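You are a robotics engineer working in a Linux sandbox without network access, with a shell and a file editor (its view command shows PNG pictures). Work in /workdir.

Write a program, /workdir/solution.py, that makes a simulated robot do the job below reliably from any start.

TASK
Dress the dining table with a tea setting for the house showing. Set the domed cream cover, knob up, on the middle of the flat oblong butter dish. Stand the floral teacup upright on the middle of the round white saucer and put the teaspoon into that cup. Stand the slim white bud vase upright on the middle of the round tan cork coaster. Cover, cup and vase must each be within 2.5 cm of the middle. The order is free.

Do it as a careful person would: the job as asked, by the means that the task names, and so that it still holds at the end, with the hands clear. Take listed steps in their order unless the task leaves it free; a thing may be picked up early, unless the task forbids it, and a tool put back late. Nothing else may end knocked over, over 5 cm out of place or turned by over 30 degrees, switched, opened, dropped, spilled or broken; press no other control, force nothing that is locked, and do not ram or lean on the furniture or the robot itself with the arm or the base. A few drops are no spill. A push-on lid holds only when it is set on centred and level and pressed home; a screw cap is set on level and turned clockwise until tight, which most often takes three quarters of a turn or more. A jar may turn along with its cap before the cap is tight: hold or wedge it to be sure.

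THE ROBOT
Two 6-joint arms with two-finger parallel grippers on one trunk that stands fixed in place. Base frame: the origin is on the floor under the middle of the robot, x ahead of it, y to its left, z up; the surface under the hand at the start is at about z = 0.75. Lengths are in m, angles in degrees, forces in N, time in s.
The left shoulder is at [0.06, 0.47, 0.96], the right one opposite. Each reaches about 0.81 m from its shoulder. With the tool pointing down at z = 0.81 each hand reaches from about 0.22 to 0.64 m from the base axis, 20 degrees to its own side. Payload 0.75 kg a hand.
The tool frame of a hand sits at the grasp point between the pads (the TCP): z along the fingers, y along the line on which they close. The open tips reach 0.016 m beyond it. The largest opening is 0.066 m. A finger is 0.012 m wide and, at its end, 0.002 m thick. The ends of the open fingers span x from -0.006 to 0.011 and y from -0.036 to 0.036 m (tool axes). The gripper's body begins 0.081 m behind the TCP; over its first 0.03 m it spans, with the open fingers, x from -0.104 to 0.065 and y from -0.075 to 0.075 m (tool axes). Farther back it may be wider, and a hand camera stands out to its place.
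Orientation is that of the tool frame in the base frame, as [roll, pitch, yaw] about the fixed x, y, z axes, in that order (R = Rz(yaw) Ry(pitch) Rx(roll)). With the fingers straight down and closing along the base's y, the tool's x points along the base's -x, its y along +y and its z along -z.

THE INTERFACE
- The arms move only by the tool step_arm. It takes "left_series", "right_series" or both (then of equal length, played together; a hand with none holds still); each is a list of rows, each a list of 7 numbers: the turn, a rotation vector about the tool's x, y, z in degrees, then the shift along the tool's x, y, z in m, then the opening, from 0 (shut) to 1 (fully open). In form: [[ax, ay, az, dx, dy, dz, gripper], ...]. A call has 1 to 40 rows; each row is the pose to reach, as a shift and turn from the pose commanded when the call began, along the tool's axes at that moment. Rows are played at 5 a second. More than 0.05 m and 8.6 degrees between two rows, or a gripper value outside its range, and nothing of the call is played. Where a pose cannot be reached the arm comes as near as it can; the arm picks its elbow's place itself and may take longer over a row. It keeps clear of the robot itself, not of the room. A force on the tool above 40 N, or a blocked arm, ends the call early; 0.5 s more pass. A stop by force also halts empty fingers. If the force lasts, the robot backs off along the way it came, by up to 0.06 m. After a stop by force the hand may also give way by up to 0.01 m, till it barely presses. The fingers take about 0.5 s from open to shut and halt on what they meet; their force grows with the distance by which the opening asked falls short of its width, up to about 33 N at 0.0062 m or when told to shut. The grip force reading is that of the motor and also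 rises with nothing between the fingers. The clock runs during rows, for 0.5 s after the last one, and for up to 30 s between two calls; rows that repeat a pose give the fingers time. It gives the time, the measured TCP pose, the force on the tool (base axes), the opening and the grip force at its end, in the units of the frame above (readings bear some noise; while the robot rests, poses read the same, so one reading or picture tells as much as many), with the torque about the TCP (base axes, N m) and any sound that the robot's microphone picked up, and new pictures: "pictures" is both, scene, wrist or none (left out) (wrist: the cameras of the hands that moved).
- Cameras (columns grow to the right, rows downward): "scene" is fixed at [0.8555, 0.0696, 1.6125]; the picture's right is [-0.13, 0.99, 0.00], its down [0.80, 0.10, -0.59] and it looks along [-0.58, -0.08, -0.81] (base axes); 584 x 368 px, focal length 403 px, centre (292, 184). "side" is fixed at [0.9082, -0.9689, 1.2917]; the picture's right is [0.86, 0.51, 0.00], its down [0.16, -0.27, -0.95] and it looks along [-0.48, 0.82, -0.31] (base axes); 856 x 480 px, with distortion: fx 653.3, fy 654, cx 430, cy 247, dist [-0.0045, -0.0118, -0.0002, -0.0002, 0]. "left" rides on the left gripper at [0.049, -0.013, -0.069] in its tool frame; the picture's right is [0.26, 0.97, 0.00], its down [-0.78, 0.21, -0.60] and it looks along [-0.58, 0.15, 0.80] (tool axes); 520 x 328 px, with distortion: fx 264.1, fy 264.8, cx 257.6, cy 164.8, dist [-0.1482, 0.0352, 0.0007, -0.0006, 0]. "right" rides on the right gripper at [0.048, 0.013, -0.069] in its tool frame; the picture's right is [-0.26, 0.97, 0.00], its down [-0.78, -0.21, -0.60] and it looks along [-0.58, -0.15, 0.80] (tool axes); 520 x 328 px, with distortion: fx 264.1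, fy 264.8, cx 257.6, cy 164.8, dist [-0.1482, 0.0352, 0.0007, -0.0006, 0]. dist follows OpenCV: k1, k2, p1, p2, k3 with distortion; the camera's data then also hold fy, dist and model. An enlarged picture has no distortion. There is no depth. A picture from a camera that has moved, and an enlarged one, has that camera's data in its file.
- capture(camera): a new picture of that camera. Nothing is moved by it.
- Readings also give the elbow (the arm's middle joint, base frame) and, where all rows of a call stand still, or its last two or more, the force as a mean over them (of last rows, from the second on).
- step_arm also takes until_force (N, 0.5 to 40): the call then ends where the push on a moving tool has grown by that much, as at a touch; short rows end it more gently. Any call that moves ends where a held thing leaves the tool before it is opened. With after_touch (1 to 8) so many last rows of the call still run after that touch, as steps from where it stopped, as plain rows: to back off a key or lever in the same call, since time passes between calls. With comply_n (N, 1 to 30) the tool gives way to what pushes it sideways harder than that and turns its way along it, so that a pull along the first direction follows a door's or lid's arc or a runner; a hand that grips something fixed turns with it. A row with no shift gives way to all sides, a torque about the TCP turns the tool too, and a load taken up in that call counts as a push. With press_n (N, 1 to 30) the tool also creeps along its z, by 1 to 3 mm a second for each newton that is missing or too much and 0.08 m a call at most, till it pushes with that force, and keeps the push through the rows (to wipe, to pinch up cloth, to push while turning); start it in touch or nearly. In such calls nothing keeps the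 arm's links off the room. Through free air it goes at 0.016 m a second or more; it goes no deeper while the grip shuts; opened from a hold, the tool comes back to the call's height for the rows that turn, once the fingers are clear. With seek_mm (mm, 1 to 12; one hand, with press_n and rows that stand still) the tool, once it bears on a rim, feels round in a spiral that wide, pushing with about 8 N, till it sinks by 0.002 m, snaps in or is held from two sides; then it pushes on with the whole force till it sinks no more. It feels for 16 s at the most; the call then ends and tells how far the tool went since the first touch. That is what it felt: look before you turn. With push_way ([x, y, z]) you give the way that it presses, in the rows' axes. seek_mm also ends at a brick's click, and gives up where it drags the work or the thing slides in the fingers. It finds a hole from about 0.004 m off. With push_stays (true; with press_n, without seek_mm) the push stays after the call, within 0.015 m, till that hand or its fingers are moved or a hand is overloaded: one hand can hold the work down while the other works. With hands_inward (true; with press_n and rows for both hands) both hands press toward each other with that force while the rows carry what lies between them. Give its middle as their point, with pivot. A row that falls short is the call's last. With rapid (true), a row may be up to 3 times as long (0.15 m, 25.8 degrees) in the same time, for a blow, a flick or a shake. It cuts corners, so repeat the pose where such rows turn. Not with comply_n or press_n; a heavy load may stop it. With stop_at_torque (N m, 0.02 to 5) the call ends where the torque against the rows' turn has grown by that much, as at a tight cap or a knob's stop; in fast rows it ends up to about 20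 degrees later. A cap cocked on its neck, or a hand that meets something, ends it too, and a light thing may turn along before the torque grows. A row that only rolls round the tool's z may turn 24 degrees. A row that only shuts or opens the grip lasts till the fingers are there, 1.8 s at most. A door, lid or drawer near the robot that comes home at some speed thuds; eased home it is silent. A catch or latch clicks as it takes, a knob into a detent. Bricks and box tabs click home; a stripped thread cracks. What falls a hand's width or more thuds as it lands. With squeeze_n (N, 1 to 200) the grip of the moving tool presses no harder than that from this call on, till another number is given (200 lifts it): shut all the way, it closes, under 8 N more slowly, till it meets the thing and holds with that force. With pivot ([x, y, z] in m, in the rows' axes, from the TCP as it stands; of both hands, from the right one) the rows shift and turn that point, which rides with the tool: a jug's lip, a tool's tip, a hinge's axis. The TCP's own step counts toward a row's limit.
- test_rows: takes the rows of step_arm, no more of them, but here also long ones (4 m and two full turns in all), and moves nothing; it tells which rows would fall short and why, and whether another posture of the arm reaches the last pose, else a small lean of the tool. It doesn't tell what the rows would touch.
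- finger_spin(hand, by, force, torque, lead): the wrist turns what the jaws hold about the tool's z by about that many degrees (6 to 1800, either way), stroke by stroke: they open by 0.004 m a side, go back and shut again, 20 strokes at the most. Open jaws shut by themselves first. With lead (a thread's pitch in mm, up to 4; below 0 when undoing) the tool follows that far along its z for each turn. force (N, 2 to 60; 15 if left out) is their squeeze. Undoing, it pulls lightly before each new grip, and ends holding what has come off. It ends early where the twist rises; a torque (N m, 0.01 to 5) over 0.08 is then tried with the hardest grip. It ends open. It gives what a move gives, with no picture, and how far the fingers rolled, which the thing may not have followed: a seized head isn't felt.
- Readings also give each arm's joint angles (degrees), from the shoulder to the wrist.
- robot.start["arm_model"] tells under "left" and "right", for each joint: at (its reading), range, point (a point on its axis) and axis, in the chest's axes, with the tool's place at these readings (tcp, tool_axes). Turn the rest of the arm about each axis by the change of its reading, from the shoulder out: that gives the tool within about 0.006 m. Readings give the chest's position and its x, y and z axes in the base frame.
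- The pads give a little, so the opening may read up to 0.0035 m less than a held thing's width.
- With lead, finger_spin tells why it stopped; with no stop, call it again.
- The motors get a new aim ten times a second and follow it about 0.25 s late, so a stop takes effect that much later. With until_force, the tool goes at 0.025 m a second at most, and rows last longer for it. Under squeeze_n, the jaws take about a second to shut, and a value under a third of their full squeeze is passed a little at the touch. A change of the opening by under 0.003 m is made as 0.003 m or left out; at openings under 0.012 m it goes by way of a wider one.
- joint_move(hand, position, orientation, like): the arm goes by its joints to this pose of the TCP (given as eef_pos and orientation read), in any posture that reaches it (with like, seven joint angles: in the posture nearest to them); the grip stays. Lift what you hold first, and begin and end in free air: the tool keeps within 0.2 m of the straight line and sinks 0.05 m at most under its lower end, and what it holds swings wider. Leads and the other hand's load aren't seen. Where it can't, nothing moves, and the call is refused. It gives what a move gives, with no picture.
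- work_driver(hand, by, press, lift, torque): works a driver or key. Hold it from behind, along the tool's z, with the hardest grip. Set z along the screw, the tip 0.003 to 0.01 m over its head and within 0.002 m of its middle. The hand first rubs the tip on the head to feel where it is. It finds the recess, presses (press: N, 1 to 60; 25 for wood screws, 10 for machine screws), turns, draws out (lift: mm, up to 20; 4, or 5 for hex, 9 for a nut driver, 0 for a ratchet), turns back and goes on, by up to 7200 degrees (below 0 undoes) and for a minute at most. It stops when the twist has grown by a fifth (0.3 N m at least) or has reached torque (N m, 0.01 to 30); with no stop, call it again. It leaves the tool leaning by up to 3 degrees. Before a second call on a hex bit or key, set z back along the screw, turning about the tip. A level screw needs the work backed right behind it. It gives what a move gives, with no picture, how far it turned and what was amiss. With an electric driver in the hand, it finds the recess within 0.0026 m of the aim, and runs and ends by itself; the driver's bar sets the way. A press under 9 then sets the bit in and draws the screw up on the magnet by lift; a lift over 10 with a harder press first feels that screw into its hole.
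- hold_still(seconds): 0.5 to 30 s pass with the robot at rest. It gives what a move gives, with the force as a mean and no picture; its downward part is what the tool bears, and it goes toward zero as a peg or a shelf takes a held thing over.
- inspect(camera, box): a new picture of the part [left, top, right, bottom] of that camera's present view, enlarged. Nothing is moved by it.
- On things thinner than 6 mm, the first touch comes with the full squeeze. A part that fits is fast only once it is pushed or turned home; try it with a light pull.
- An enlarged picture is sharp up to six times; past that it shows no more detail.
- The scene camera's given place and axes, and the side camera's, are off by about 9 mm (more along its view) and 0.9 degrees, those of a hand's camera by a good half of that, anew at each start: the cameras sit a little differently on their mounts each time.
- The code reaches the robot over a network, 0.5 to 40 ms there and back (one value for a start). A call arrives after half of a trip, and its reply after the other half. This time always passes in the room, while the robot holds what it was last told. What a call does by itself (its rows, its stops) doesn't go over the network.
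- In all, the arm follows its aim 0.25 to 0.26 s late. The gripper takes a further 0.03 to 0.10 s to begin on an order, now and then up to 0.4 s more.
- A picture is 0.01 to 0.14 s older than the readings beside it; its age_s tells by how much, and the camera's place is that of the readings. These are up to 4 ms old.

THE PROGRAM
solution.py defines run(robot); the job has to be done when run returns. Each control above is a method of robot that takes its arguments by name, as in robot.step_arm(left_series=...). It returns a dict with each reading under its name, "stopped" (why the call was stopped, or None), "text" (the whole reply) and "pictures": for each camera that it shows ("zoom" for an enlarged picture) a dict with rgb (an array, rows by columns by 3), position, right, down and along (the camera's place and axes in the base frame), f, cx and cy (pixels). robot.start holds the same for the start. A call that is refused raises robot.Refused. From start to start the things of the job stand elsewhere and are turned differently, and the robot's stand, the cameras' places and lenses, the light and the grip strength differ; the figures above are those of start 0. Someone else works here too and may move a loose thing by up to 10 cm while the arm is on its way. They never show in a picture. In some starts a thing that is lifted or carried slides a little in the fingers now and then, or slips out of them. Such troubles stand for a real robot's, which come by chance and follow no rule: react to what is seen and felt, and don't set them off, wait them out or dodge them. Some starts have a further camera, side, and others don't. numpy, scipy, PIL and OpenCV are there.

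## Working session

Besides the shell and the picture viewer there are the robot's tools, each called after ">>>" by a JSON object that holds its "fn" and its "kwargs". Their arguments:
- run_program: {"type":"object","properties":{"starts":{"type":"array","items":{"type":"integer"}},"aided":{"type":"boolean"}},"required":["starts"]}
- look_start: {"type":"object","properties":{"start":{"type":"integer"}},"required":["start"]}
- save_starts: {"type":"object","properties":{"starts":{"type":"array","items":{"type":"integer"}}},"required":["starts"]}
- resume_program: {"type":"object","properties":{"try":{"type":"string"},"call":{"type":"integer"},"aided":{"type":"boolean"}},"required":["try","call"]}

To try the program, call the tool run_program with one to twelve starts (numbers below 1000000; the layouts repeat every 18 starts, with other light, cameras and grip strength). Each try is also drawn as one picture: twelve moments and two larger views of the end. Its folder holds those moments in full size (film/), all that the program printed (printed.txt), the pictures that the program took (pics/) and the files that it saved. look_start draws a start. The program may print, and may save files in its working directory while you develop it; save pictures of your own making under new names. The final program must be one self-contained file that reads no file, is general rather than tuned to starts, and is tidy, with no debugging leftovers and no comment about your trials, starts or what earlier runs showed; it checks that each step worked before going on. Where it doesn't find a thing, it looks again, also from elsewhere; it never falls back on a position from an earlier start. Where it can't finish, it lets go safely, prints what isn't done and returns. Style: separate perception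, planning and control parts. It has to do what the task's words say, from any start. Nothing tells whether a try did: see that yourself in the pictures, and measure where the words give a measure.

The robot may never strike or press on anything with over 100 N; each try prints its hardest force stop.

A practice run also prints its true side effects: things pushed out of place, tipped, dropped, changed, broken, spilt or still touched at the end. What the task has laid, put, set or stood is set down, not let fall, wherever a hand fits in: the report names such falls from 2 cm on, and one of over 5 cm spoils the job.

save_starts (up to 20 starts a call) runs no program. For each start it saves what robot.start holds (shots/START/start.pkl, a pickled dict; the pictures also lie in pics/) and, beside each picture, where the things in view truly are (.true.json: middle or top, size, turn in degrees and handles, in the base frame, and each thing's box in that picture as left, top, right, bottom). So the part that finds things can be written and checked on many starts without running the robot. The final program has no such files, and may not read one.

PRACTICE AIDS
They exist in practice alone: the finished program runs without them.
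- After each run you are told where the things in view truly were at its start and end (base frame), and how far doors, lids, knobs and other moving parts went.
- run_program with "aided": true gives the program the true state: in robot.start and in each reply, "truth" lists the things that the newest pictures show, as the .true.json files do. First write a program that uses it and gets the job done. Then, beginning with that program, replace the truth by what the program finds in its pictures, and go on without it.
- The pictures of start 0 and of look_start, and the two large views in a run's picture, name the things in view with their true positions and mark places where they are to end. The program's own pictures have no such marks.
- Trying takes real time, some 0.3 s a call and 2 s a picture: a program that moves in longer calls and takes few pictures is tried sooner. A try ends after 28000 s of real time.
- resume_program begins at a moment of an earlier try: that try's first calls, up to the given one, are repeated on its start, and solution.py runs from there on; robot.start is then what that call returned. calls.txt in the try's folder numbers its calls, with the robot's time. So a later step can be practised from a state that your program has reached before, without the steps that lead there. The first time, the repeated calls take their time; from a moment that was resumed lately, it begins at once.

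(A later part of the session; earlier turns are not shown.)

```bash
cd /workdir && cat src/25_scene.py
```

```text
# ======================================================================================
# Perception: the scene
# ======================================================================================

SURE, LIKELY = 0.72, 0.6                   # shares of an outline that lie on edges
WHOLE_TABLE = grid(np.arange(0.26, 0.8, SPOT), np.arange(-0.48, 0.55, SPOT))
SLOPES = grid(around(0.3, 0.02), around(0.3, 0.02))
IN_GRIP = spread((0.004, 0.002, 0.004), (5, 7, 4))     # how far a held thing may have slid, in tool axes


def spots_near(pose):
    return pose[:2, 3] + grid((-SPOT / 2, SPOT / 2), (-SPOT / 2, SPOT / 2))


def apart(pose, other):
    return length(pose[:2, 3] - other[:2, 3])


def rest_of(name, pose):
    """The pose as it would be on the bare table, if it is near one of the ways in which the thing rests."""
    for rest in RESTS[name]:
        place = pose @ inverse(rest)
        if tilt_of(place) < 25:
            return standing(*place[:2, 3], yaw_of(place)) @ rest
    return pose


def settled(name, pose, poses):
    """The pose in which a thing comes to rest from this one, tipped by the flat things that it lies on."""
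    if name == "spoon" and in_cup(pose, poses):
        return pose
    shape, pose = SHAPES[name], rest_of(name, pose)
    if name in FLOORS:
        return pose
    points, centre = carry(pose, np.vstack([shape.corners, shape.skin])), carry(pose, shape.weight)
    points = points[points[:, 2] < points[:, 2].min() + 0.025]
    floors = floor_under(points, poses)
    slopes = SLOPES if floors.max() > TABLE_Z else np.zeros((1, 2))
    drops = (points[:, 2] - floors + slopes @ (points - centre)[:, :2].T).min(1)
    best = (drops - 0.002 * length(slopes)).argmax()
    tipped = nudged(frame(centre), [0, 0, -drops[best], slopes[best, 1], -slopes[best, 0], 0])
    return tipped @ frame(-centre) @ pose


def angle_between(pose, other):
    return np.degrees(length(difference(pose, other)[3:]))


def resting_belief(name, pose, poses, shift, yaw):
    """A thing that stands on the bare table is level; one on a flat thing less so, any other even less."""
    if name == "spoon" and in_cup(pose, poses):
        return Belief(pose, spread(0.004, 5))
    propped = name not in FLOORS and any(
        base in poses and apart(pose, poses[base]) < SHAPES[base].radius + SHAPES[name].inner for base in FLOORS)
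    height, tilt = (0.0015, 3) if tilt_of(pose) > 1 else (0.001, 1.5) if propped else (1e-4, 0.01)
    return Belief(pose, spread((shift, shift, height), (tilt, tilt, yaw)))


def levelled(name, pose, poses):
    """A thing that seems to lie nearly as it should is taken to do so."""
    expected = settled(name, pose, poses)
    return expected if angle_between(pose, expected) < 4 else pose


def mounted_belief(camera):
    """The given place of a fixed camera is most off along its view."""
    to_twist = np.kron(np.eye(2), camera[:3, :3])
    return Belief(camera, to_twist @ np.diag(spread((0.008, 0.008, 0.018), 0.8) ** 2) @ to_twist.T)


def held_belief(tool, grip, doubt):
    """A held thing slides and turns about the fingers."""
    pose, axes = tool @ grip, tool[:3, :3]
    lever = np.cross(axes.T, pose[:3, 3] - tool[:3, 3]).T
    to_twist = np.block([[axes, lever], [np.zeros((3, 3)), axes]])
    return Belief(pose, to_twist @ np.diag(doubt ** 2) @ to_twist.T)


def in_cup(spoon, poses):
    """Whether the spoon's bowl is down in the cup."""
    if "cup" not in poses:
        return False
    x, y, z = carry(inverse(poses["cup"]) @ spoon, SPOON_BOWL)
    return np.hypot(x, y) < 0.035 and z < 0.05 and spoon[2, 0] < -0.3


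def riders(name, poses):
    """What goes along when this thing is moved, with its pose in the thing's frame."""
    if name == "cup" and "spoon" in poses and in_cup(poses["spoon"], poses):
        return {"spoon": inverse(poses["cup"]) @ poses["spoon"]}
    return {}


def placed(name, pose, carried):
    return {name: pose, **{rider: pose @ offset for rider, offset in carried.items()}}


def overlaps(name, pose, others):
    """Whether the thing would stand where another of its kind, flat or tall, does."""
    return any(SHAPES[other].flat == SHAPES[name].flat and "spoon" not in (name, other) and
               apart(pose, others[other]) < 0.9 * (SHAPES[name].inner + SHAPES[other].inner) for other in others)


class Scene:
    """Where the things rest, and what the cameras make of it."""

    def __init__(self, robot, hands):
        self.robot, self.hands, self.poses = robot, hands, {}
        self.lenses = {name: picture for name, picture in robot.start["pictures"].items() if name not in HANDS}
        self.fixed = {name: mounted_belief(camera_pose(picture)) for name, picture in self.lenses.items()}
        self.table_points = np.zeros((0, 2))
        self.last_seen, self.dropped, self.carried, self.handled = {}, {}, {}, set()
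        self.overview = self.before_spoon = None          # the scene camera's last survey; that before the spoon left
        self.unseen = {}                                  # things that have gone missing since the last survey
        self.refuted = {name: [] for name in SHAPES}      # poses at which a close look did not find the thing

    # ---- pictures

    def view(self, camera, point=None, radius=0.13):
        """A new view; that of a fixed camera may be enlarged around a point."""
        if camera in self.hands:
            hand = self.hands[camera]
            view = View(self.robot.capture(camera=camera)["pictures"][camera], hand.belief(), hand.mount)
            view.screened(fingers(hand.pose, hand.width), 0.001)
        else:
            view = View(self._picture(camera, point, radius), self.fixed[camera])
        view.camera = camera
        return view.screened([body for side, hand in self.hands.items() if side != camera
                              for body in hand.bodies()], 0.004)

    def _picture(self, camera, point, radius):
        lens = self.lenses[camera]
        if point is not None:
            local, size = carry(inverse(self.fixed[camera].pose), point), np.array(lens["rgb"].shape[1::-1])
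            middle = (lens["cx"], lens["cy"]) + lens["f"] * local[:2] / local[2]
            half = size / size[1] * min(lens["f"] * radius / abs(local[2]), size[1] / 2 - 1)
            middle = np.clip(middle, half, size - half)
            box = [int(round(edge)) for edge in np.r_[middle - half, middle + half]]
            return self.robot.inspect(camera=camera, box=box)["pictures"]["zoom"]
        return self.robot.capture(camera=camera)["pictures"][camera]

    def everything(self):
        """The poses of the resting and of the held things."""
        return {**self.poses, **{hand.held: hand.pose @ hand.grip for hand in self.hands.values() if hand.held}}

    def picked_up(self, hand, name):
        self.carried = riders(name, self.poses)
        self.handled |= {name, *self.carried}
        self.dropped.pop(name, None)
        if name == "spoon":
            self.before_spoon, self.overview.change = self.overview.image, None
        hand.held, hand.grip = name, inverse(hand.pose) @ self.poses[name]
        self.poses = {other: pose for other, pose in self.poses.items() if other not in (name, *self.carried)}

    def released(self, hand):
        self.poses.update(placed(hand.held, hand.pose @ hand.grip, self.carried))
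        hand.held = None

    def refute(self, name):
        self.refuted[name].append(self.poses.pop(name, self.last_seen[name]))

    def lost(self, hand):
        self.dropped[hand.held] = hand.pose @ hand.grip
        self.last_seen.update(placed(hand.held, hand.pose @ hand.grip, self.carried))
        hand.held = None

    # ---- fitting

    def align(self, view, witnesses=()):
        """Bring a camera's belief near the truth: by the resting things, and by its hand's load in other views."""
        view.carrier.pose, hand = view.carrier.prior, self.hands.get(view.camera)
        matches = matcher([view], {name: Belief(pose) for name, pose in self.poses.items()}, self.everything())
        if hand and hand.held:
            load = Belief(hand.pose @ hand.grip)
            witnessed = matcher(witnesses, {hand.held: load}, self.poses)
            leap(view.carrier, lambda: matches() + witnessed(), loads=[load])
        elif self.poses and np.trace(view.carrier.doubt) > 0.005 ** 2:
            leap(view.carrier, matches)
            adjust([view.carrier], matches, (3, 2, 2))

    def register(self, views, shift=0.003, grip_doubt=IN_GRIP):
        """Fit the cameras and the known things to the views together; gives the poses of the things.

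        Things that are seen only from afar stay where they are, unless the shift is a wide one.
        """
        beliefs = {name: resting_belief(name, levelled(name, pose, self.poses), self.poses, shift, 3)
                   if shift > 0.01 or seen_from_close(views, name, self.poses) else Belief(pose, spread(2e-4, 0.1))
                   for name, pose in self.poses.items()}
        for view in views:
            hand = self.hands.get(view.camera)
            if hand and hand.held:
                beliefs[hand.held] = held = held_belief(view.carrier.pose, hand.grip, grip_doubt)
                leap(held, matcher(views, {hand.held: held}, self.poses))
        carriers = list(dict.fromkeys(view.carrier for view in views))
        adjust(carriers + list(beliefs.values()), matcher(views, beliefs, self.everything()), (3, 3, 2, 2, 1.5, 1.5))
        poses = {**self.everything(), **{name: belief.pose for name, belief in beliefs.items()}}
        if "spoon" in self.poses and not in_cup(poses["spoon"], poses) and seen_from_close(views, "spoon", poses):
            poses["spoon"] = slid_lengthwise(views, "spoon", poses)
        return poses

    def fit(self, views):
        for index, view in enumerate(views):
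            self.align(view, views[:index])
        return self.register(views)

    def commit(self, views, poses):
        """Keep what a fit has found."""
        self.poses = {name: poses[name] for name in self.poses}
        self.last_seen.update(self.poses)
        for camera, view in {view.camera: view for view in views}.items():
            if camera in self.fixed:
                leeway = np.diag(spread(5e-4, 0.05) ** 2)
                self.fixed[camera] = Belief(view.carrier.pose, view.carrier.covariance + leeway)
                continue
            hand = self.hands[camera]
            hand.learn(view.carrier)
            if hand.held:
                hand.grip = inverse(hand.pose) @ poses[hand.held]

    # ---- finding

    def others(self, name):
        return {other: pose for other, pose in self.everything().items() if other != name}

    def credence(self, views, name, pose):
        """The support for a thing at a pose, less for what speaks against that pose."""
        others = self.others(name)
        poses = {**others, name: pose}
        shown, on_edges = support(views, name, poses)
        if shown < 0.3 or overlaps(name, pose, others):
            return 0.0
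        on_edges *= tone_match(views[0], name, poses)
        if name == "spoon" and in_cup(pose, others):   # it mirrors the cup and stands out less, but it must be new
            unchanged = self.overview.change is not None and novelty(self.overview, name, poses) < 0.12
            on_edges *= 0.7 if unchanged else 1.15
        elif name == "spoon":   # thin as it is, it also fits along the edges of other things, but those are not new
            crowded = 1 - 0.2 * crowding(views[0], name, poses)
            on_edges *= np.interp(novelty(self.overview, name, poses), (0.25, 0.55), (crowded, 1.2))
            on_edges *= max(evidence(view, name, poses)[0] for view in views) ** 0.3
        return on_edges * 0.88 ** sum(apart(pose, refuted) < 0.03 for refuted in self.refuted[name])

    def refined(self, views, name, pose):
        """The pose near this one that fits the views best, and its credence."""
        others = self.others(name)
        for slacks in ((3, 2), (2, 1.5, 1.5)):
            belief = resting_belief(name, settled(name, pose, others), others, 0.01, 15)
            adjust([belief], matcher(views, {name: belief}, others), slacks)
            pose = belief.pose
        return pose, self.credence(views, name, pose)

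    def trials(self, view, name, spots, rests):
        """Poses at which the view may show the thing, on the table or on what else is there."""
        others, poses = self.others(name), []
        avoided = {other: at for other, at in others.items() if other not in FLOORS or name not in self.handled}
        for pose in [pose for rest in rests for pose in search(view, name, rest, spots, avoided)]:
            sight = view.pose[:3, 3] - pose[:3, 3]
            rise = difference(settled(name, pose, others), pose)[2]
            poses.append(shifted(pose, rise * sight / max(sight[2], 0.1)))
        if name in self.poses and name != "spoon":   # the search passes over places that are half hidden
            belief = resting_belief(name, self.poses[name], others, 0.015, 10)
            leap(belief, matcher([view], {name: belief}, others))
            poses.append(belief.pose)
        lying = name not in self.handled or (name in self.poses and not in_cup(self.poses[name], others))
        if name == "spoon" and not lying and "cup" in others and length(spots - others["cup"][:2, 3]).min() < SPOT:
            leaning = [others["cup"] @ spoon_in_cup(azimuth, roll, leaning=True)
                       for azimuth in range(0, 360, 4) for roll in (0, 180)]
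            poses.append(max(leaning, key=lambda pose: evidence(view, name, {**others, name: pose})[1]))
        return poses

    def find(self, views, name, spots, rests, judges=()):
        """The likeliest pose of a thing near the spots in the views, and its credence in them and the judges."""
        trials = [pose for view in views for pose in self.trials(view, name, spots, rests)]
        views = [*views, *judges]
        found = sorted((self.refined(views, name, pose) for pose in trials), key=lambda pair: -pair[1])
        if name == "spoon":
            found = self._from_close(views, name, [pose for pose, credence in found if credence > 0.45])
        pose, credence = found[0] if found else (None, 0.0)
        if name == "cup" and credence > LIKELY:
            pose = self._turned_to_handle(views, pose)
        return pose, credence

    def _turned_to_handle(self, views, cup):
        """The cup's turn shows only in its handle, so try them all; in doubt it has not turned."""
        views, former = views + [self.view("scene", cup[:3, 3], 0.09)], self.last_seen.get("cup", cup)

        def score(pose):
            as_before = abs(wrapped(yaw_of(pose) - yaw_of(former))) < 15
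            return support(views, "cup", {**self.everything(), "cup": pose})[1] + 0.015 * as_before
        cup = self.refined(views, "cup", cup)[0]
        return max((cup @ frame(rotation=turn("z", yaw)) for yaw in range(0, 360, 10)), key=score)

    def _from_close(self, views, name, poses):
        """Judge the poses at the first few places again, with an enlarged picture of each place."""
        found, places = [], []
        for pose in poses:
            if len(places) < 4 and all(apart(pose, place) > 0.02 for place in places):
                places.append(pose)
                closer = views + [self.view("scene", pose[:3, 3], 0.09)]
                found += [self.refined(closer, name, near) for near in poses if apart(near, pose) <= 0.02]
                if max(credence for _, credence in found) > SURE:
                    break
        return sorted(found, key=lambda pair: -pair[1])

    def follow(self, views, watched, poses, least):
        """Search again for things that the views don't show where they were; tells whether that changed any.

        A watched thing is searched for at any doubt, another only if it has clearly gone. One that has less
        than the least support, and is not found nearby either, counts as missing.
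        """
        changed = False
        for name in [name for name in SHAPES if name in self.poses and (name in watched or name != "spoon")]:
            shown, on_edges = support(views, name, poses)
            if shown > 0.35 and on_edges < (SURE if name in watched else 0.5):
                pose, better = self.find(views, name, spots_near(self.poses[name]), self.rests(name))
                if better > max(LIKELY, on_edges + 0.1, self.credence(views, name, poses[name]) + 0.1):
                    self.poses[name], changed = pose, True
                elif on_edges < least:
                    self.unseen[name], changed = self.poses.pop(name), True
        return changed

    def rests(self, name):
        """A thing that the robot has not yet handled is expected the right way up."""
        return RESTS[name] if name in self.handled else RESTS[name][:1]

    def look(self, hand, subject, point=None):
        """Look with a hand's camera and the scene camera; tells whether the subject is where it is believed."""
        views = [self.view("scene", point), self.view(hand.side)]
        poses = self.fit(views)
        if self.follow(views, [BASES[subject] if hand.held else subject], poses, 0.4):
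            poses = self.fit(views)
        if hand.held and any(shown > 0.15 and on_edges < SURE
                             for shown, on_edges in (evidence(view, subject, poses) for view in views)):
            before = support(views, subject, poses)[1]
            poses = self.register(views, grip_doubt=3 * IN_GRIP)
            if support(views, subject, poses)[1] < before + 0.03:
                poses = self.register(views)
        shown, on_edges = support(views, subject, poses) if subject in poses else (0, 0)
        seen = shown > 0.1 and on_edges > 0.5
        if seen or not hand.held:
            self.commit(views, poses)
        else:   # the fit is not to be trusted; the next one searches more widely
            hand.forget(2)
        return seen

    def survey(self):
        """With the hands out of the way, check every thing and search for those that are missing."""
        known, self.overview, views = set(self.poses), self.view("scene"), []
        if self.before_spoon is not None:
            self.overview.change = self.overview.contrast_with(self.before_spoon)
        for view in (self.overview, self.view("left"), self.view("right")):
            views.append(view)
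            self.align(view)
            if not self.poses:
                self.find_landmarks(views)
            self.poses = self.register(views, 0.02)
        self.follow(views, known, self.poses, 0.5)
        if "side" in self.fixed and known and len(self.poses) < len(SHAPES):
            views.append(self.view("side"))
            self.align(views[-1])
        for name in SHAPES:
            if name not in self.poses or (name not in known and self.credence(views, name, self.poses[name]) < SURE):
                self.recover(views, name, thorough=True)
        self.commit(views, self.register(views, 0.02))
        self.unseen = {}
        footprints = [carry(pose, 0.8 * SHAPES[name].corners)[:, :2] for name, pose in self.poses.items()]
        self.table_points = np.vstack([self.table_points] + footprints)

    def find_landmarks(self, views):
        """Find things for the hand cameras to align by; doubtful ones again, once the rest have placed the camera."""
        for _ in range(2):
            self.poses = {name: pose for name, pose in self.poses.items() if self.credence(views, name, pose) > SURE}
            for name in [name for name in SHAPES if name != "spoon" and name not in self.poses]:
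                self.recover(views, name, thorough=False)
            self.poses = self.register(views, 0.02)

    def recover(self, views, name, thorough):
        """Search for a thing: near where it was, then anywhere and, if thorough, in enlarged pictures of all."""
        def enlarged(place, rests):
            tile = self.view("scene", (*place[:2, 3], TABLE_Z), 0.17)
            return self.find([tile], name, spots_near(place), rests, views)

        def searches():
            if name in self.poses:
                yield self.refined(views, name, self.poses.pop(name))
            if name in self.last_seen:
                yield self.find(views, name, spots_near(self.last_seen[name]), RESTS[name])
                yield enlarged(self.last_seen[name], RESTS[name])
            yield self.find(views[:3], name, WHOLE_TABLE, self.rests(name), views[3:])
            if thorough and best[1] < (SURE + LIKELY) / 2:
                for x, y in grid((0.33, 0.57), (-0.12, 0.12, -0.36, 0.36)):
                    yield enlarged(standing(x, y), RESTS[name])
        best = (None, 0.0)
        for found in searches():
            best = max(best, found, key=lambda pair: pair[1])
            if best[1] > SURE:
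                break
        if best[1] > LIKELY:
            self.poses[name] = best[0]
```

```bash
cd /workdir && cat src/20_perception.py src/30_kinematics.py
```

```text
# ======================================================================================
# Perception: outlines against edges
# ======================================================================================

EDGE_NOISE = 2.0         # pixels; large, since neighbouring points of an outline err alike
SPOT = 0.12              # the side of a square of the table that is searched in one go


class Belief:
    """A pose whose twist from the prior is Gaussian. A fit changes pose and covariance.

    doubt is the prior's covariance, or its six standard deviations.
    """

    def __init__(self, pose, doubt=np.ones(6)):
        self.pose = self.prior = pose
        self.covariance = self.doubt = np.diag(doubt ** 2) if doubt.ndim == 1 else doubt
        self.weight = np.linalg.inv(self.doubt)


def camera_pose(picture):
    axes = np.c_[picture["right"], picture["down"], picture["along"]]
    return frame(picture["position"], Rotation.from_matrix(axes).as_matrix())


class View:
    """A picture without distortion, with its camera at carrier.pose @ mount.

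    Its screens may stand in front of the things. Each is a solid, its pose on the carrier and a margin.
    Its change, if it has one, is the contrast with an earlier picture of the same fixed camera.
    """

    def __init__(self, picture, carrier, mount=np.eye(4)):
        self.carrier, self.mount, self.screens, self.change = carrier, mount, [], None
        self.focal, self.centre = picture["f"], np.array([picture["cx"], picture["cy"]]) - 0.5
        rgb = picture["rgb"]
        valid = np.ones(rgb.shape[:2], np.uint8)
        if picture.get("dist") is not None:
            border = np.array([40, 20])
            lens = self._matrix(picture.get("fy", self.focal))
            self.centre = self.centre + border
            size = tuple(int(n) for n in np.array(rgb.shape[1::-1]) + 2 * border)
            maps = cv2.initUndistortRectifyMap(lens, np.asarray(picture["dist"], float), None,
                                               self._matrix(self.focal), size, cv2.CV_32FC1)
            valid = cv2.remap(valid, *maps, cv2.INTER_NEAREST)
            rgb = cv2.remap(rgb, *maps, cv2.INTER_CUBIC, borderMode=cv2.BORDER_REPLICATE)
        self.valid = cv2.erode(valid, np.ones((7, 7), np.uint8), borderValue=0)
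        self.image = cv2.GaussianBlur(rgb.astype(np.float32), (0, 0), 0.8)
        self._directions, self._contrasts = {}, {}

    def _matrix(self, focal_y):
        return np.array([[self.focal, 0, self.centre[0]], [0, focal_y, self.centre[1]], [0, 0, 1]])

    @property
    def pose(self):
        return self.carrier.pose @ self.mount

    def screened(self, bodies, margin):
        self.screens = self.screens + [(solid, inverse(self.carrier.pose) @ pose, margin) for solid, pose in bodies]
        return self

    def project(self, local):
        """Pixels of points that are given in the camera's frame."""
        return self.centre.astype(local.dtype) + self.focal * local[..., :2] / np.maximum(local[..., 2:], 0.005)

    def pixels(self, points):
        return self.project(carry(inverse(self.pose), points))

    def pixel_size(self, point):
        return max(carry(inverse(self.pose), point)[2], 0.05) / self.focal

    def shows(self, points, others=()):
        """For each point, whether it is in the picture and neither the robot nor other bodies hide it."""
        seen = sample(self.valid, self.pixels(points)[None], cv2.INTER_NEAREST)[0] > 0
        screens = [(solid, self.carrier.pose @ pose, margin) for solid, pose, margin in self.screens]
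        eye = self.pose[:3, 3]
        for solid, pose, margin in screens + [(solid, pose, 0.002) for solid, pose in others]:
            if seen.any():
                back = inverse(pose)
                seen[seen] = ~solid.hides(carry(back, eye), carry(back, points[seen]), margin)
        return seen

    def without(self, poses):
        """A mask of the picture without these things, their shadows and the screens."""
        mask = self.valid.copy()
        bodies = [(solid, pose, 0.012) for name in poses for solid, pose in bodies_of(name, poses[name])]
        for solid, pose, margin in bodies + [(solid, self.carrier.pose @ pose, 0) for solid, pose, _ in self.screens]:
            corners = carry(pose, solid.corners)
            if carry(inverse(self.pose), corners)[:, 2].max() > 0.01:
                points = np.vstack([corners, corners - margin * UP])
                hull = cv2.convexHull(np.clip(self.pixels(points), -9999, 9999).astype(np.int32))
                cv2.fillConvexPoly(mask, hull, 0)
                cv2.polylines(mask, [hull], True, 0, int(margin / self.pixel_size(pose[:3, 3])) + 3)
        return mask

    def directions(self, blur):
        """Per pixel: the edge's direction as a doubled angle, and the direction of growing brightness.

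        Both are normalised, so that faint and strong edges count nearly alike and grain hardly at all.
        """
        if blur not in self._directions:
            dx, dy = (cv2.Sobel(self.image, cv2.CV_32F, *order, scale=1 / 8) for order in ((1, 0), (0, 1)))
            energy = (dx * dx + dy * dy).mean(2) + 2.5 ** 2
            maps = np.dstack([(dx * dx - dy * dy).mean(2) / energy, (2 * dx * dy).mean(2) / energy,
                              dx.mean(2) / np.sqrt(energy), dy.mean(2) / np.sqrt(energy)])
            self._directions[blur] = cv2.GaussianBlur(maps * self.valid[..., None], (0, 0), blur)
        return self._directions[blur]

    def contrast_with(self, ground):
        """Per pixel, from 0 to 1: how far its colour stands out from that in another image."""
        gap = (length(self.image - ground) / (length(ground) + 100)) ** 2
        return cv2.GaussianBlur(gap / (gap + 0.1 ** 2) * self.valid, (0, 0), 0.7)

    def contrast(self, pixel_size):
        """The contrast of each pixel with the few centimetres around it."""
        window = int(np.clip(0.003 / pixel_size, 1, 8)) * 16 + 1
        if window not in self._contrasts:
            ground = cv2.medianBlur(np.clip(self.image, 0, 255).astype(np.uint8), window)
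            self._contrasts[window] = self.contrast_with(ground.astype(np.float32))
        return self._contrasts[window]


def sample(image, pixels, method=cv2.INTER_LINEAR):
    if not pixels.size:
        return np.zeros(pixels.shape[:2] + image.shape[2:], image.dtype)
    return cv2.remap(image, np.clip(pixels, -9, 9999).astype(np.float32), None, method)


def depth_inside(polygon, pixels):
    """How far the pixels lie inside a convex polygon."""
    sides = np.roll(polygon, -1, 0) - polygon
    inward = np.c_[-sides[:, 1], sides[:, 0]] / (length(sides)[:, None] + 1e-12)
    return (pixels @ inward.T - np.sum(polygon * inward, 1) + 1e3 * (length(sides) < 1e-6)).min(1)


class Outline:
    """Points of a shape that make edges in a view, with their normals in the picture.

    The normals point away from the bright side, where that is known.
    """

    def __init__(self, shape, pose, view, count=100):
        local = inverse(view.pose) @ pose
        loops = []
        for corners in [solid.corners for solid in shape.solids] + shape.rims:
            pixels = view.project(carry(local, corners))
            order = cv2.convexHull(pixels.astype(np.float32), returnPoints=False)[:, 0]
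            loops.append((corners[order], pixels[order]))
        whole = cv2.convexHull(np.vstack([polygon for _, polygon in loops]).astype(np.float32))
        self.step = np.clip(cv2.arcLength(whole, True) / count, 2.0, 1000 / count)
        points, normals, owners = [], [], []
        for index, (corners, polygon) in enumerate(loops):
            sides = np.roll(polygon, -1, 0) - polygon
            lengths = length(sides) + 1e-9
            ends = np.cumsum(lengths)
            along = np.arange(self.step / 2, ends[-1], self.step)
            side = np.searchsorted(ends, along)
            share = 1 - (ends[side] - along) / lengths[side]
            points.append(corners[side] + share[:, None] * (np.roll(corners, -1, 0) - corners)[side])
            normals.append(np.c_[sides[side, 1], -sides[side, 0]] / lengths[side, None])
            owners.append(np.full(len(side), index))
        self.points, self.normals, owners = np.vstack(points), np.vstack(normals), np.concatenate(owners)
        mouth = len(shape.solids)
        self.normals[owners > mouth] *= -1
        self.bright = (owners != mouth) & (shape.tone == "white")
        beside = view.project(carry(local, self.points)) + 0.5 * self.normals
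        outer = carry(local, self.points)[:, 2] > 0.02
        for index in range(mouth):
            outer &= (owners >= mouth) | (owners == index) | (depth_inside(loops[index][1], beside) < 0)
        if len(loops) > mouth + 1:
            wall = 0.004 / view.pixel_size(pose[:3, 3])
            outer &= (owners <= mouth) | (depth_inside(loops[mouth][1], beside) > wall)
        self.total = np.clip(outer.sum(), 1, 1.5 * count)
        self.keep(outer)

    def keep(self, mask):
        self.points, self.normals, self.bright = self.points[mask], self.normals[mask], self.bright[mask]
        return self

    def agreement(self, view, pixels, blur):
        """How well each row of pixels, one row for each trial pose, runs along edges."""
        x, y = self.normals.T
        doubled, brighter = 1 - 0.5 * self.bright, -0.5 * self.bright
        wanted = np.c_[doubled * (x * x - y * y), doubled * 2 * x * y, brighter * x, brighter * y]
        found = sample(view.directions(blur), pixels)
        return found.reshape(len(pixels), -1) @ wanted.astype(np.float32).ravel()

    def nearest_edges(self, view, pixels, slack):
        """For each point, the offset along its normal to the likeliest edge, and that edge's weight."""
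        offsets = around(3 * slack + 2, 0.5)
        lines = pixels[:, None] + offsets[:, None] * self.normals[:, None]
        tangents = np.c_[-self.normals[:, 1], self.normals[:, 0]][:, None]
        colours = sum(sample(view.image, lines + side * tangents) for side in (-1, 0, 1)) / 3
        fall = colours[:, :-2] - colours[:, 2:]
        strength = length(fall) / np.sqrt(3) * np.where(self.bright[:, None] & (fall.sum(2) < 0), 0.4, 1)
        before, here, after = strength[:, :-2], strength[:, 1:-1], strength[:, 2:]
        peak, offsets = (here > before) & (here >= after), offsets[2:-2]
        best = (peak * np.sqrt(here) * np.exp(-0.5 * (offsets / (1.5 * slack)) ** 2)).argmax(1)
        before, here, after, peak = (a[np.arange(len(best)), best] for a in (before, here, after, peak))
        between = 0.25 * np.clip((before - after) / np.minimum(before - 2 * here + after, -1e-6), -1, 1)
        return offsets[best] + between, peak * here ** 2 / (here ** 2 + 16)


def upright_bodies(poses, but=None):
    """The bodies of the things that are tall enough to hide others."""
    return [body for name, pose in poses.items() if name != but and not SHAPES[name].flat
            for body in bodies_of(name, pose)]


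def seen_outline(view, name, poses, count=100):
    """The part of a thing's outline that the view shows, among the other things at their poses."""
    outline = Outline(SHAPES[name], poses[name], view, count)
    outline.keep(view.shows(carry(poses[name], outline.points), upright_bodies(poses, name)))
    for other in ("dish", "saucer"):   # white before white has no bright side
        if other != name and other in poses and outline.bright.any():
            hull = cv2.convexHull(view.pixels(carry(poses[other], SHAPES[other].corners)).astype(np.float32))[:, 0]
            outline.bright &= depth_inside(hull, view.pixels(carry(poses[name], outline.points))) < 0
    return outline


def leap(belief, matches, blurs=(6, 4, 2.5, 1.5), loads=()):
    """Move a belief to the best of many poses drawn from it, where it is too far off to be adjusted.

    loads are the beliefs of the things that would move along with it.
    """
    random, pairs = np.random.default_rng(0), [pair for pair in matches() if len(pair[2].points)]
    best, start, reach = np.zeros((1, 6)), belief.pose, 1.4
    for blur in blurs:
        twists = best[random.integers(len(best), size=2500)]
        twists[50:] += reach * random.standard_normal((len(twists) - 50, 6)) @ np.linalg.cholesky(belief.doubt).T
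        poses = np.tile(start, (len(twists), 1, 1))
        poses[:, :3, :3] = Rotation.from_rotvec(twists[:, 3:]).as_matrix() @ start[:3, :3]
        poses[:, :3, 3] += twists[:, :3]
        scores = -0.2 * np.sum(twists @ belief.weight * twists, 1)
        for view, owner, outline in pairs:
            if owner is belief or owner in loads:
                local = inverse(view.pose) @ poses @ (inverse(start) @ owner.pose)
            else:
                local = inverse(view.mount) @ np.linalg.inv(poses) @ owner.pose
            local = local.astype(np.float32)
            points = outline.points.astype(np.float32) @ local[:, :3, :3].swapaxes(1, 2) + local[:, None, :3, 3]
            scores += outline.agreement(view, view.project(points), blur)
        best, reach = twists[np.argsort(-scores)[:60]], 0.3 * reach
    belief.pose = nudged(start, best[0])


def adjust(free, matches, slacks):
    """Move the free beliefs till outlines lie on edges.

    matches() lists (view, belief, outline). slacks are the pixel errors expected, one for each round.
    """
    size = 6 * len(free)
    slots = {belief: np.arange(6) + 6 * index for index, belief in enumerate(free)}
    unused = np.arange(6) + size
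    for slack in slacks:
        normal, pull = np.zeros((size + 6, size + 6)), np.zeros(size + 6)
        for belief, slot in slots.items():
            normal[np.ix_(slot, slot)] += belief.weight
            pull[slot] -= belief.weight @ difference(belief.pose, belief.prior)
        for view, belief, outline in matches():
            if len(outline.points) < 4:
                continue
            points = carry(belief.pose, outline.points)
            local = carry(inverse(view.pose), points)
            offsets, weights = outline.nearest_edges(view, view.project(local), slack)
            weights = weights / (1 + (offsets / slack) ** 2) ** 1.5 / EDGE_NOISE ** 2
            slope = np.c_[outline.normals, -np.sum(outline.normals * local[:, :2], 1) / local[:, 2]]
            slope = (slope * view.focal / local[:, 2:]) @ view.pose[:3, :3].T
            jacobian = np.c_[slope, np.cross(points - belief.pose[:3, 3], slope),
                             -slope, -np.cross(points - view.carrier.pose[:3, 3], slope)]
            slot = np.r_[slots.get(belief, unused), slots.get(view.carrier, unused)]
            normal[np.ix_(slot, slot)] += jacobian.T @ (jacobian * weights[:, None])
            pull[slot] += jacobian.T @ (weights * offsets)
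        covariance = np.linalg.inv(normal[:size, :size])
        step = covariance @ pull[:size]
        for belief, slot in slots.items():
            belief.pose = nudged(belief.pose, step[slot])
            belief.covariance = covariance[np.ix_(slot, slot)]


def matcher(views, beliefs, others):
    """The matches of the things that have beliefs; the other things only hide them."""
    def matches():
        poses = {**others, **{name: belief.pose for name, belief in beliefs.items()}}
        return [(view, belief, seen_outline(view, name, poses)) for view in views for name, belief in beliefs.items()]
    return matches


def true_mount(picture, mount, opening):
    """Where a hand camera truly sits, from the fingers in its picture."""
    belief = Belief(mount, spread(0.005, 0.25))
    view, tips = View(picture, belief), [Belief(pose) for pose in finger_poses(opening)]

    def matches():
        outlines = [Outline(FINGER_TIP, tip.pose, view) for tip in tips]
        return [(view, tip, outline.keep(outline.points[:, 2] > -0.028)) for tip, outline in zip(tips, outlines)]
    leap(belief, matches, (2.5, 1.5, 1, 1))
    adjust([belief], matches, (3, 3, 2, 2, 1.5, 1.5, 1))
    return belief.pose


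def evidence(view, name, poses):
    """The share of a thing's outline that the view shows, and the share of that which lies on edges."""
    outline = seen_outline(view, name, poses)
    if len(outline.points) < 8:
        return 0.0, 0.0
    pixels = view.pixels(carry(poses[name], outline.points))
    slack = np.clip(0.0008 / view.pixel_size(poses[name][:3, 3]), 0.7, 3.0)
    lines = pixels[:, None] + np.linspace(-slack, slack, 5)[:, None] * outline.normals[:, None]
    x, y = outline.normals.T[:, :, None]
    found = sample(view.directions(0.5), lines)
    along = (found[..., 0] * (x * x - y * y) + found[..., 1] * 2 * x * y).max(1)
    offsets, weights = outline.nearest_edges(view, pixels, 2.0 * slack)
    on_edge = np.clip(along / 0.6, 0, 1) * np.where(weights > 0, np.exp(-0.5 * (offsets / (2 * slack)) ** 2), 0)
    return min(1.0, len(outline.points) / outline.total), float(on_edge.mean())


def support(views, name, poses):
    """The same over several views: the sum of the shares shown, and the mean share on edges."""
    shown, on_edges = np.transpose([evidence(view, name, poses) for view in views])
    return shown.sum(), shown @ on_edges / max(shown.sum(), 1e-6)


def seen_from_close(views, name, poses):
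    return any(view.pixel_size(poses[name][:3, 3]) < 0.0016 and evidence(view, name, poses)[0] > 0.15 for view in views)


def slid_lengthwise(views, name, poses):
    """The best pose along a thin thing's own length, where its edges hardly guide an adjustment."""
    def score(shift):
        return support(views, name, {**poses, name: poses[name] @ frame((shift, 0, 0))})[1] - abs(shift)
    return poses[name] @ frame((max(around(0.016, 0.002), key=score), 0, 0))


def crowding(view, name, poses):
    """The share of a thing's picture that other things take up too."""
    free = view.without({other: pose for other, pose in poses.items() if other != name})
    return 1 - sample(free, view.pixels(carry(poses[name], SHAPES[name].skin))[None], cv2.INTER_NEAREST).mean()


def within_outline(view, image, name, poses):
    """Samples of an image of the view's size, from where it shows the thing."""
    skin = SHAPES[name].skin
    points = carry(poses[name], 0.8 * skin + 0.2 * skin.mean(0))
    return sample(image, view.pixels(points[view.shows(points, upright_bodies(poses, name))])[None])[0]


def tone_match(view, name, poses):
    """How well the colour within the outline suits the thing, up to 1; lenient, since cameras have colour casts."""
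    colours = within_outline(view, view.image, name, poses)
    if SHAPES[name].tone == "dark or shiny" or len(colours) < 20:
        return 1.0
    red, _, blue = np.median(colours, 0)
    warmth = (red - blue) / (red + 10)
    if SHAPES[name].tone == "tan":
        return np.interp(warmth, (0.0, 0.14), (0.7, 1))
    return np.interp(warmth, (0.16, 0.36), (1, 0.7))


def novelty(view, name, poses):
    """How much the view has changed within the thing's outline, from 0 to 1."""
    changes = [] if view.change is None else within_outline(view, view.change, name, poses)
    return np.mean(changes) if len(changes) else 0.0


def spoon_score(view, contrast, pose, moves):
    """For each move of the spoon, how much its bowl and its stem stand out, against what lies around them."""
    def mean(xs, ys, z):
        local = carry(inverse(view.pose) @ pose, grid(xs, ys, [z]) / 1000).astype(np.float32)
        return sample(contrast, view.project(local + moves)).mean(1)
    bowl = mean((32, 42, 52, 62), (-7, 0, 7), 8) - mean((35, 47, 60), (-25, 25), 4)
    stem = (mean((-66, -56, -46, -36), [0], 2) + mean((-25, -12, 0, 12), [0], 8)) / 2
    stem -= mean((-60, -35, -10, 10), (-15, 15), 2)
    beyond = mean((-105, -95, -85, 85, 95, 105), (-3, 3), 2)
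    return bowl + stem - 0.5 * abs(bowl - stem) - beyond


def search(view, name, rest, spots, others, keep=4):
    """The best poses for a thing that lies as rest says, at any yaw near any of the spots."""
    shape = SHAPES[name]
    period = shape.period if tilt_of(rest) < 1 else 360
    yaws = np.arange(0, period, 30 if name == "cup" else 8) if period else [0]
    screens, to_camera, trials = upright_bodies(others), inverse(view.pose), []
    unclaimed = view.without(others if name == "spoon" else {})
    for x, y in spots:
        size = view.pixel_size((x, y, TABLE_Z))
        blur = 1.5 if size > 0.0012 else 3.0
        step = max(0.003, 1.5 * blur * size)
        shifts = grid(around(SPOT / 2, step), around(SPOT / 2, step), [0])
        shifts = shifts[view.shows(shifts + (x, y, TABLE_Z + shape.height / 2), screens) | shape.flat]
        if not view.shows(shifts + (x, y, TABLE_Z + shape.height / 2)).any():
            continue
        moves = (shifts @ to_camera[:3, :3].T).astype(np.float32)[:, None]
        contrast = view.contrast(size) * unclaimed if name == "spoon" and view.change is None else view.change
        for yaw in yaws:
            pose = standing(x, y, yaw) @ rest
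            outline = Outline(shape, pose, view, 50)
            if len(outline.points):
                local = carry(to_camera @ pose, outline.points).astype(np.float32)
                scores = outline.agreement(view, view.project(local + moves), blur) / outline.total
                if name == "spoon":
                    scores = scores + spoon_score(view, contrast, pose, moves)
                trials.append((scores.max(), shifted(pose, shifts[scores.argmax()])))
    best = []
    for _, pose in sorted(trials, key=lambda trial: -trial[0]):
        if len(best) < keep and all(length(pose[:3, 3] - other[:3, 3]) > 0.025 or
                                    abs(wrapped(yaw_of(pose) - yaw_of(other), period or 1)) > 25 for other in best):
            best.append(pose)
    return best
# ======================================================================================
# Kinematics
# ======================================================================================

TOOL_IN_LINK = np.array([[0, 0, 1], [0, 1, 0], [-1, 0, 0]], float)
JOINT_LOW = np.radians([-150, 9, 8, -165, 12, -168])
JOINT_HIGH = np.radians([150, 150, 150, 165, 120, 168])


def about(axis, angles):
    """Rotation matrices about one axis (0, 1 or 2) for an array of angles in radians."""
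    first, second = (axis + 1) % 3, (axis + 2) % 3
    matrices = np.zeros(np.shape(angles) + (3, 3))
    matrices[..., axis, axis] = 1
    matrices[..., first, first] = matrices[..., second, second] = np.cos(angles)
    matrices[..., second, first], matrices[..., first, second] = np.sin(angles), -np.sin(angles)
    return matrices


class Arm:
    """Joints, in radians: heading, elevation, elbow bend, forearm roll, wrist pitch, tool roll."""

    def __init__(self, start, side):
        model = start["arm_model"][side]
        shoulder, elbow, wrist = (np.array(model["point"][joint]) for joint in (1, 3, 5))
        self.shoulder = np.array(start["chest position"]) + shoulder @ np.array(start["chest axes"])
        self.upper, self.fore, self.hand = length([elbow - shoulder, wrist - elbow, model["tcp"] - wrist])

    def links(self, joints):
        """The poses of upper arm, forearm and tool."""
        heading, elevation, bend, roll, pitch, twist = joints
        upper = frame(self.shoulder, about(2, heading) @ about(1, -elevation))
        fore = upper @ frame((self.upper, 0, 0), about(1, bend))
        wrist = fore @ frame((self.fore, 0, 0), about(0, roll) @ about(1, pitch) @ about(0, twist))
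        return upper, fore, wrist @ frame((self.hand, 0, 0), TOOL_IN_LINK)

    def tool(self, joints):
        return self.links(joints)[2]

    def wrist_offset(self, tools):
        return tools[..., :3, 3] - self.hand * tools[..., :3, 2] - self.shoulder

    def spare_reach(self, tools):
        return self.upper + self.fore - length(self.wrist_offset(tools))

    def joints(self, tools):
        """The joints, elbow up, for one tool pose or an array of them."""
        x, y, z = np.moveaxis(self.wrist_offset(tools), -1, 0)
        cosine = (x * x + y * y + z * z - self.upper ** 2 - self.fore ** 2) / (2 * self.upper * self.fore)
        heading, bend = np.arctan2(y, x), np.arccos(np.clip(cosine, -1, 1))
        elevation = np.arctan2(z, np.hypot(x, y)) + np.arctan2(self.fore * np.sin(bend),
                                                               self.upper + self.fore * np.cos(bend))
        wrist = about(1, elevation - bend) @ about(2, -heading) @ tools[..., :3, :3] @ TOOL_IN_LINK.T
        return np.stack([heading, elevation, bend, np.arctan2(wrist[..., 1, 0], -wrist[..., 2, 0]),
                         np.arccos(np.clip(wrist[..., 0, 0], -1, 1)),
                         np.arctan2(wrist[..., 0, 1], wrist[..., 0, 2])], -1)
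```

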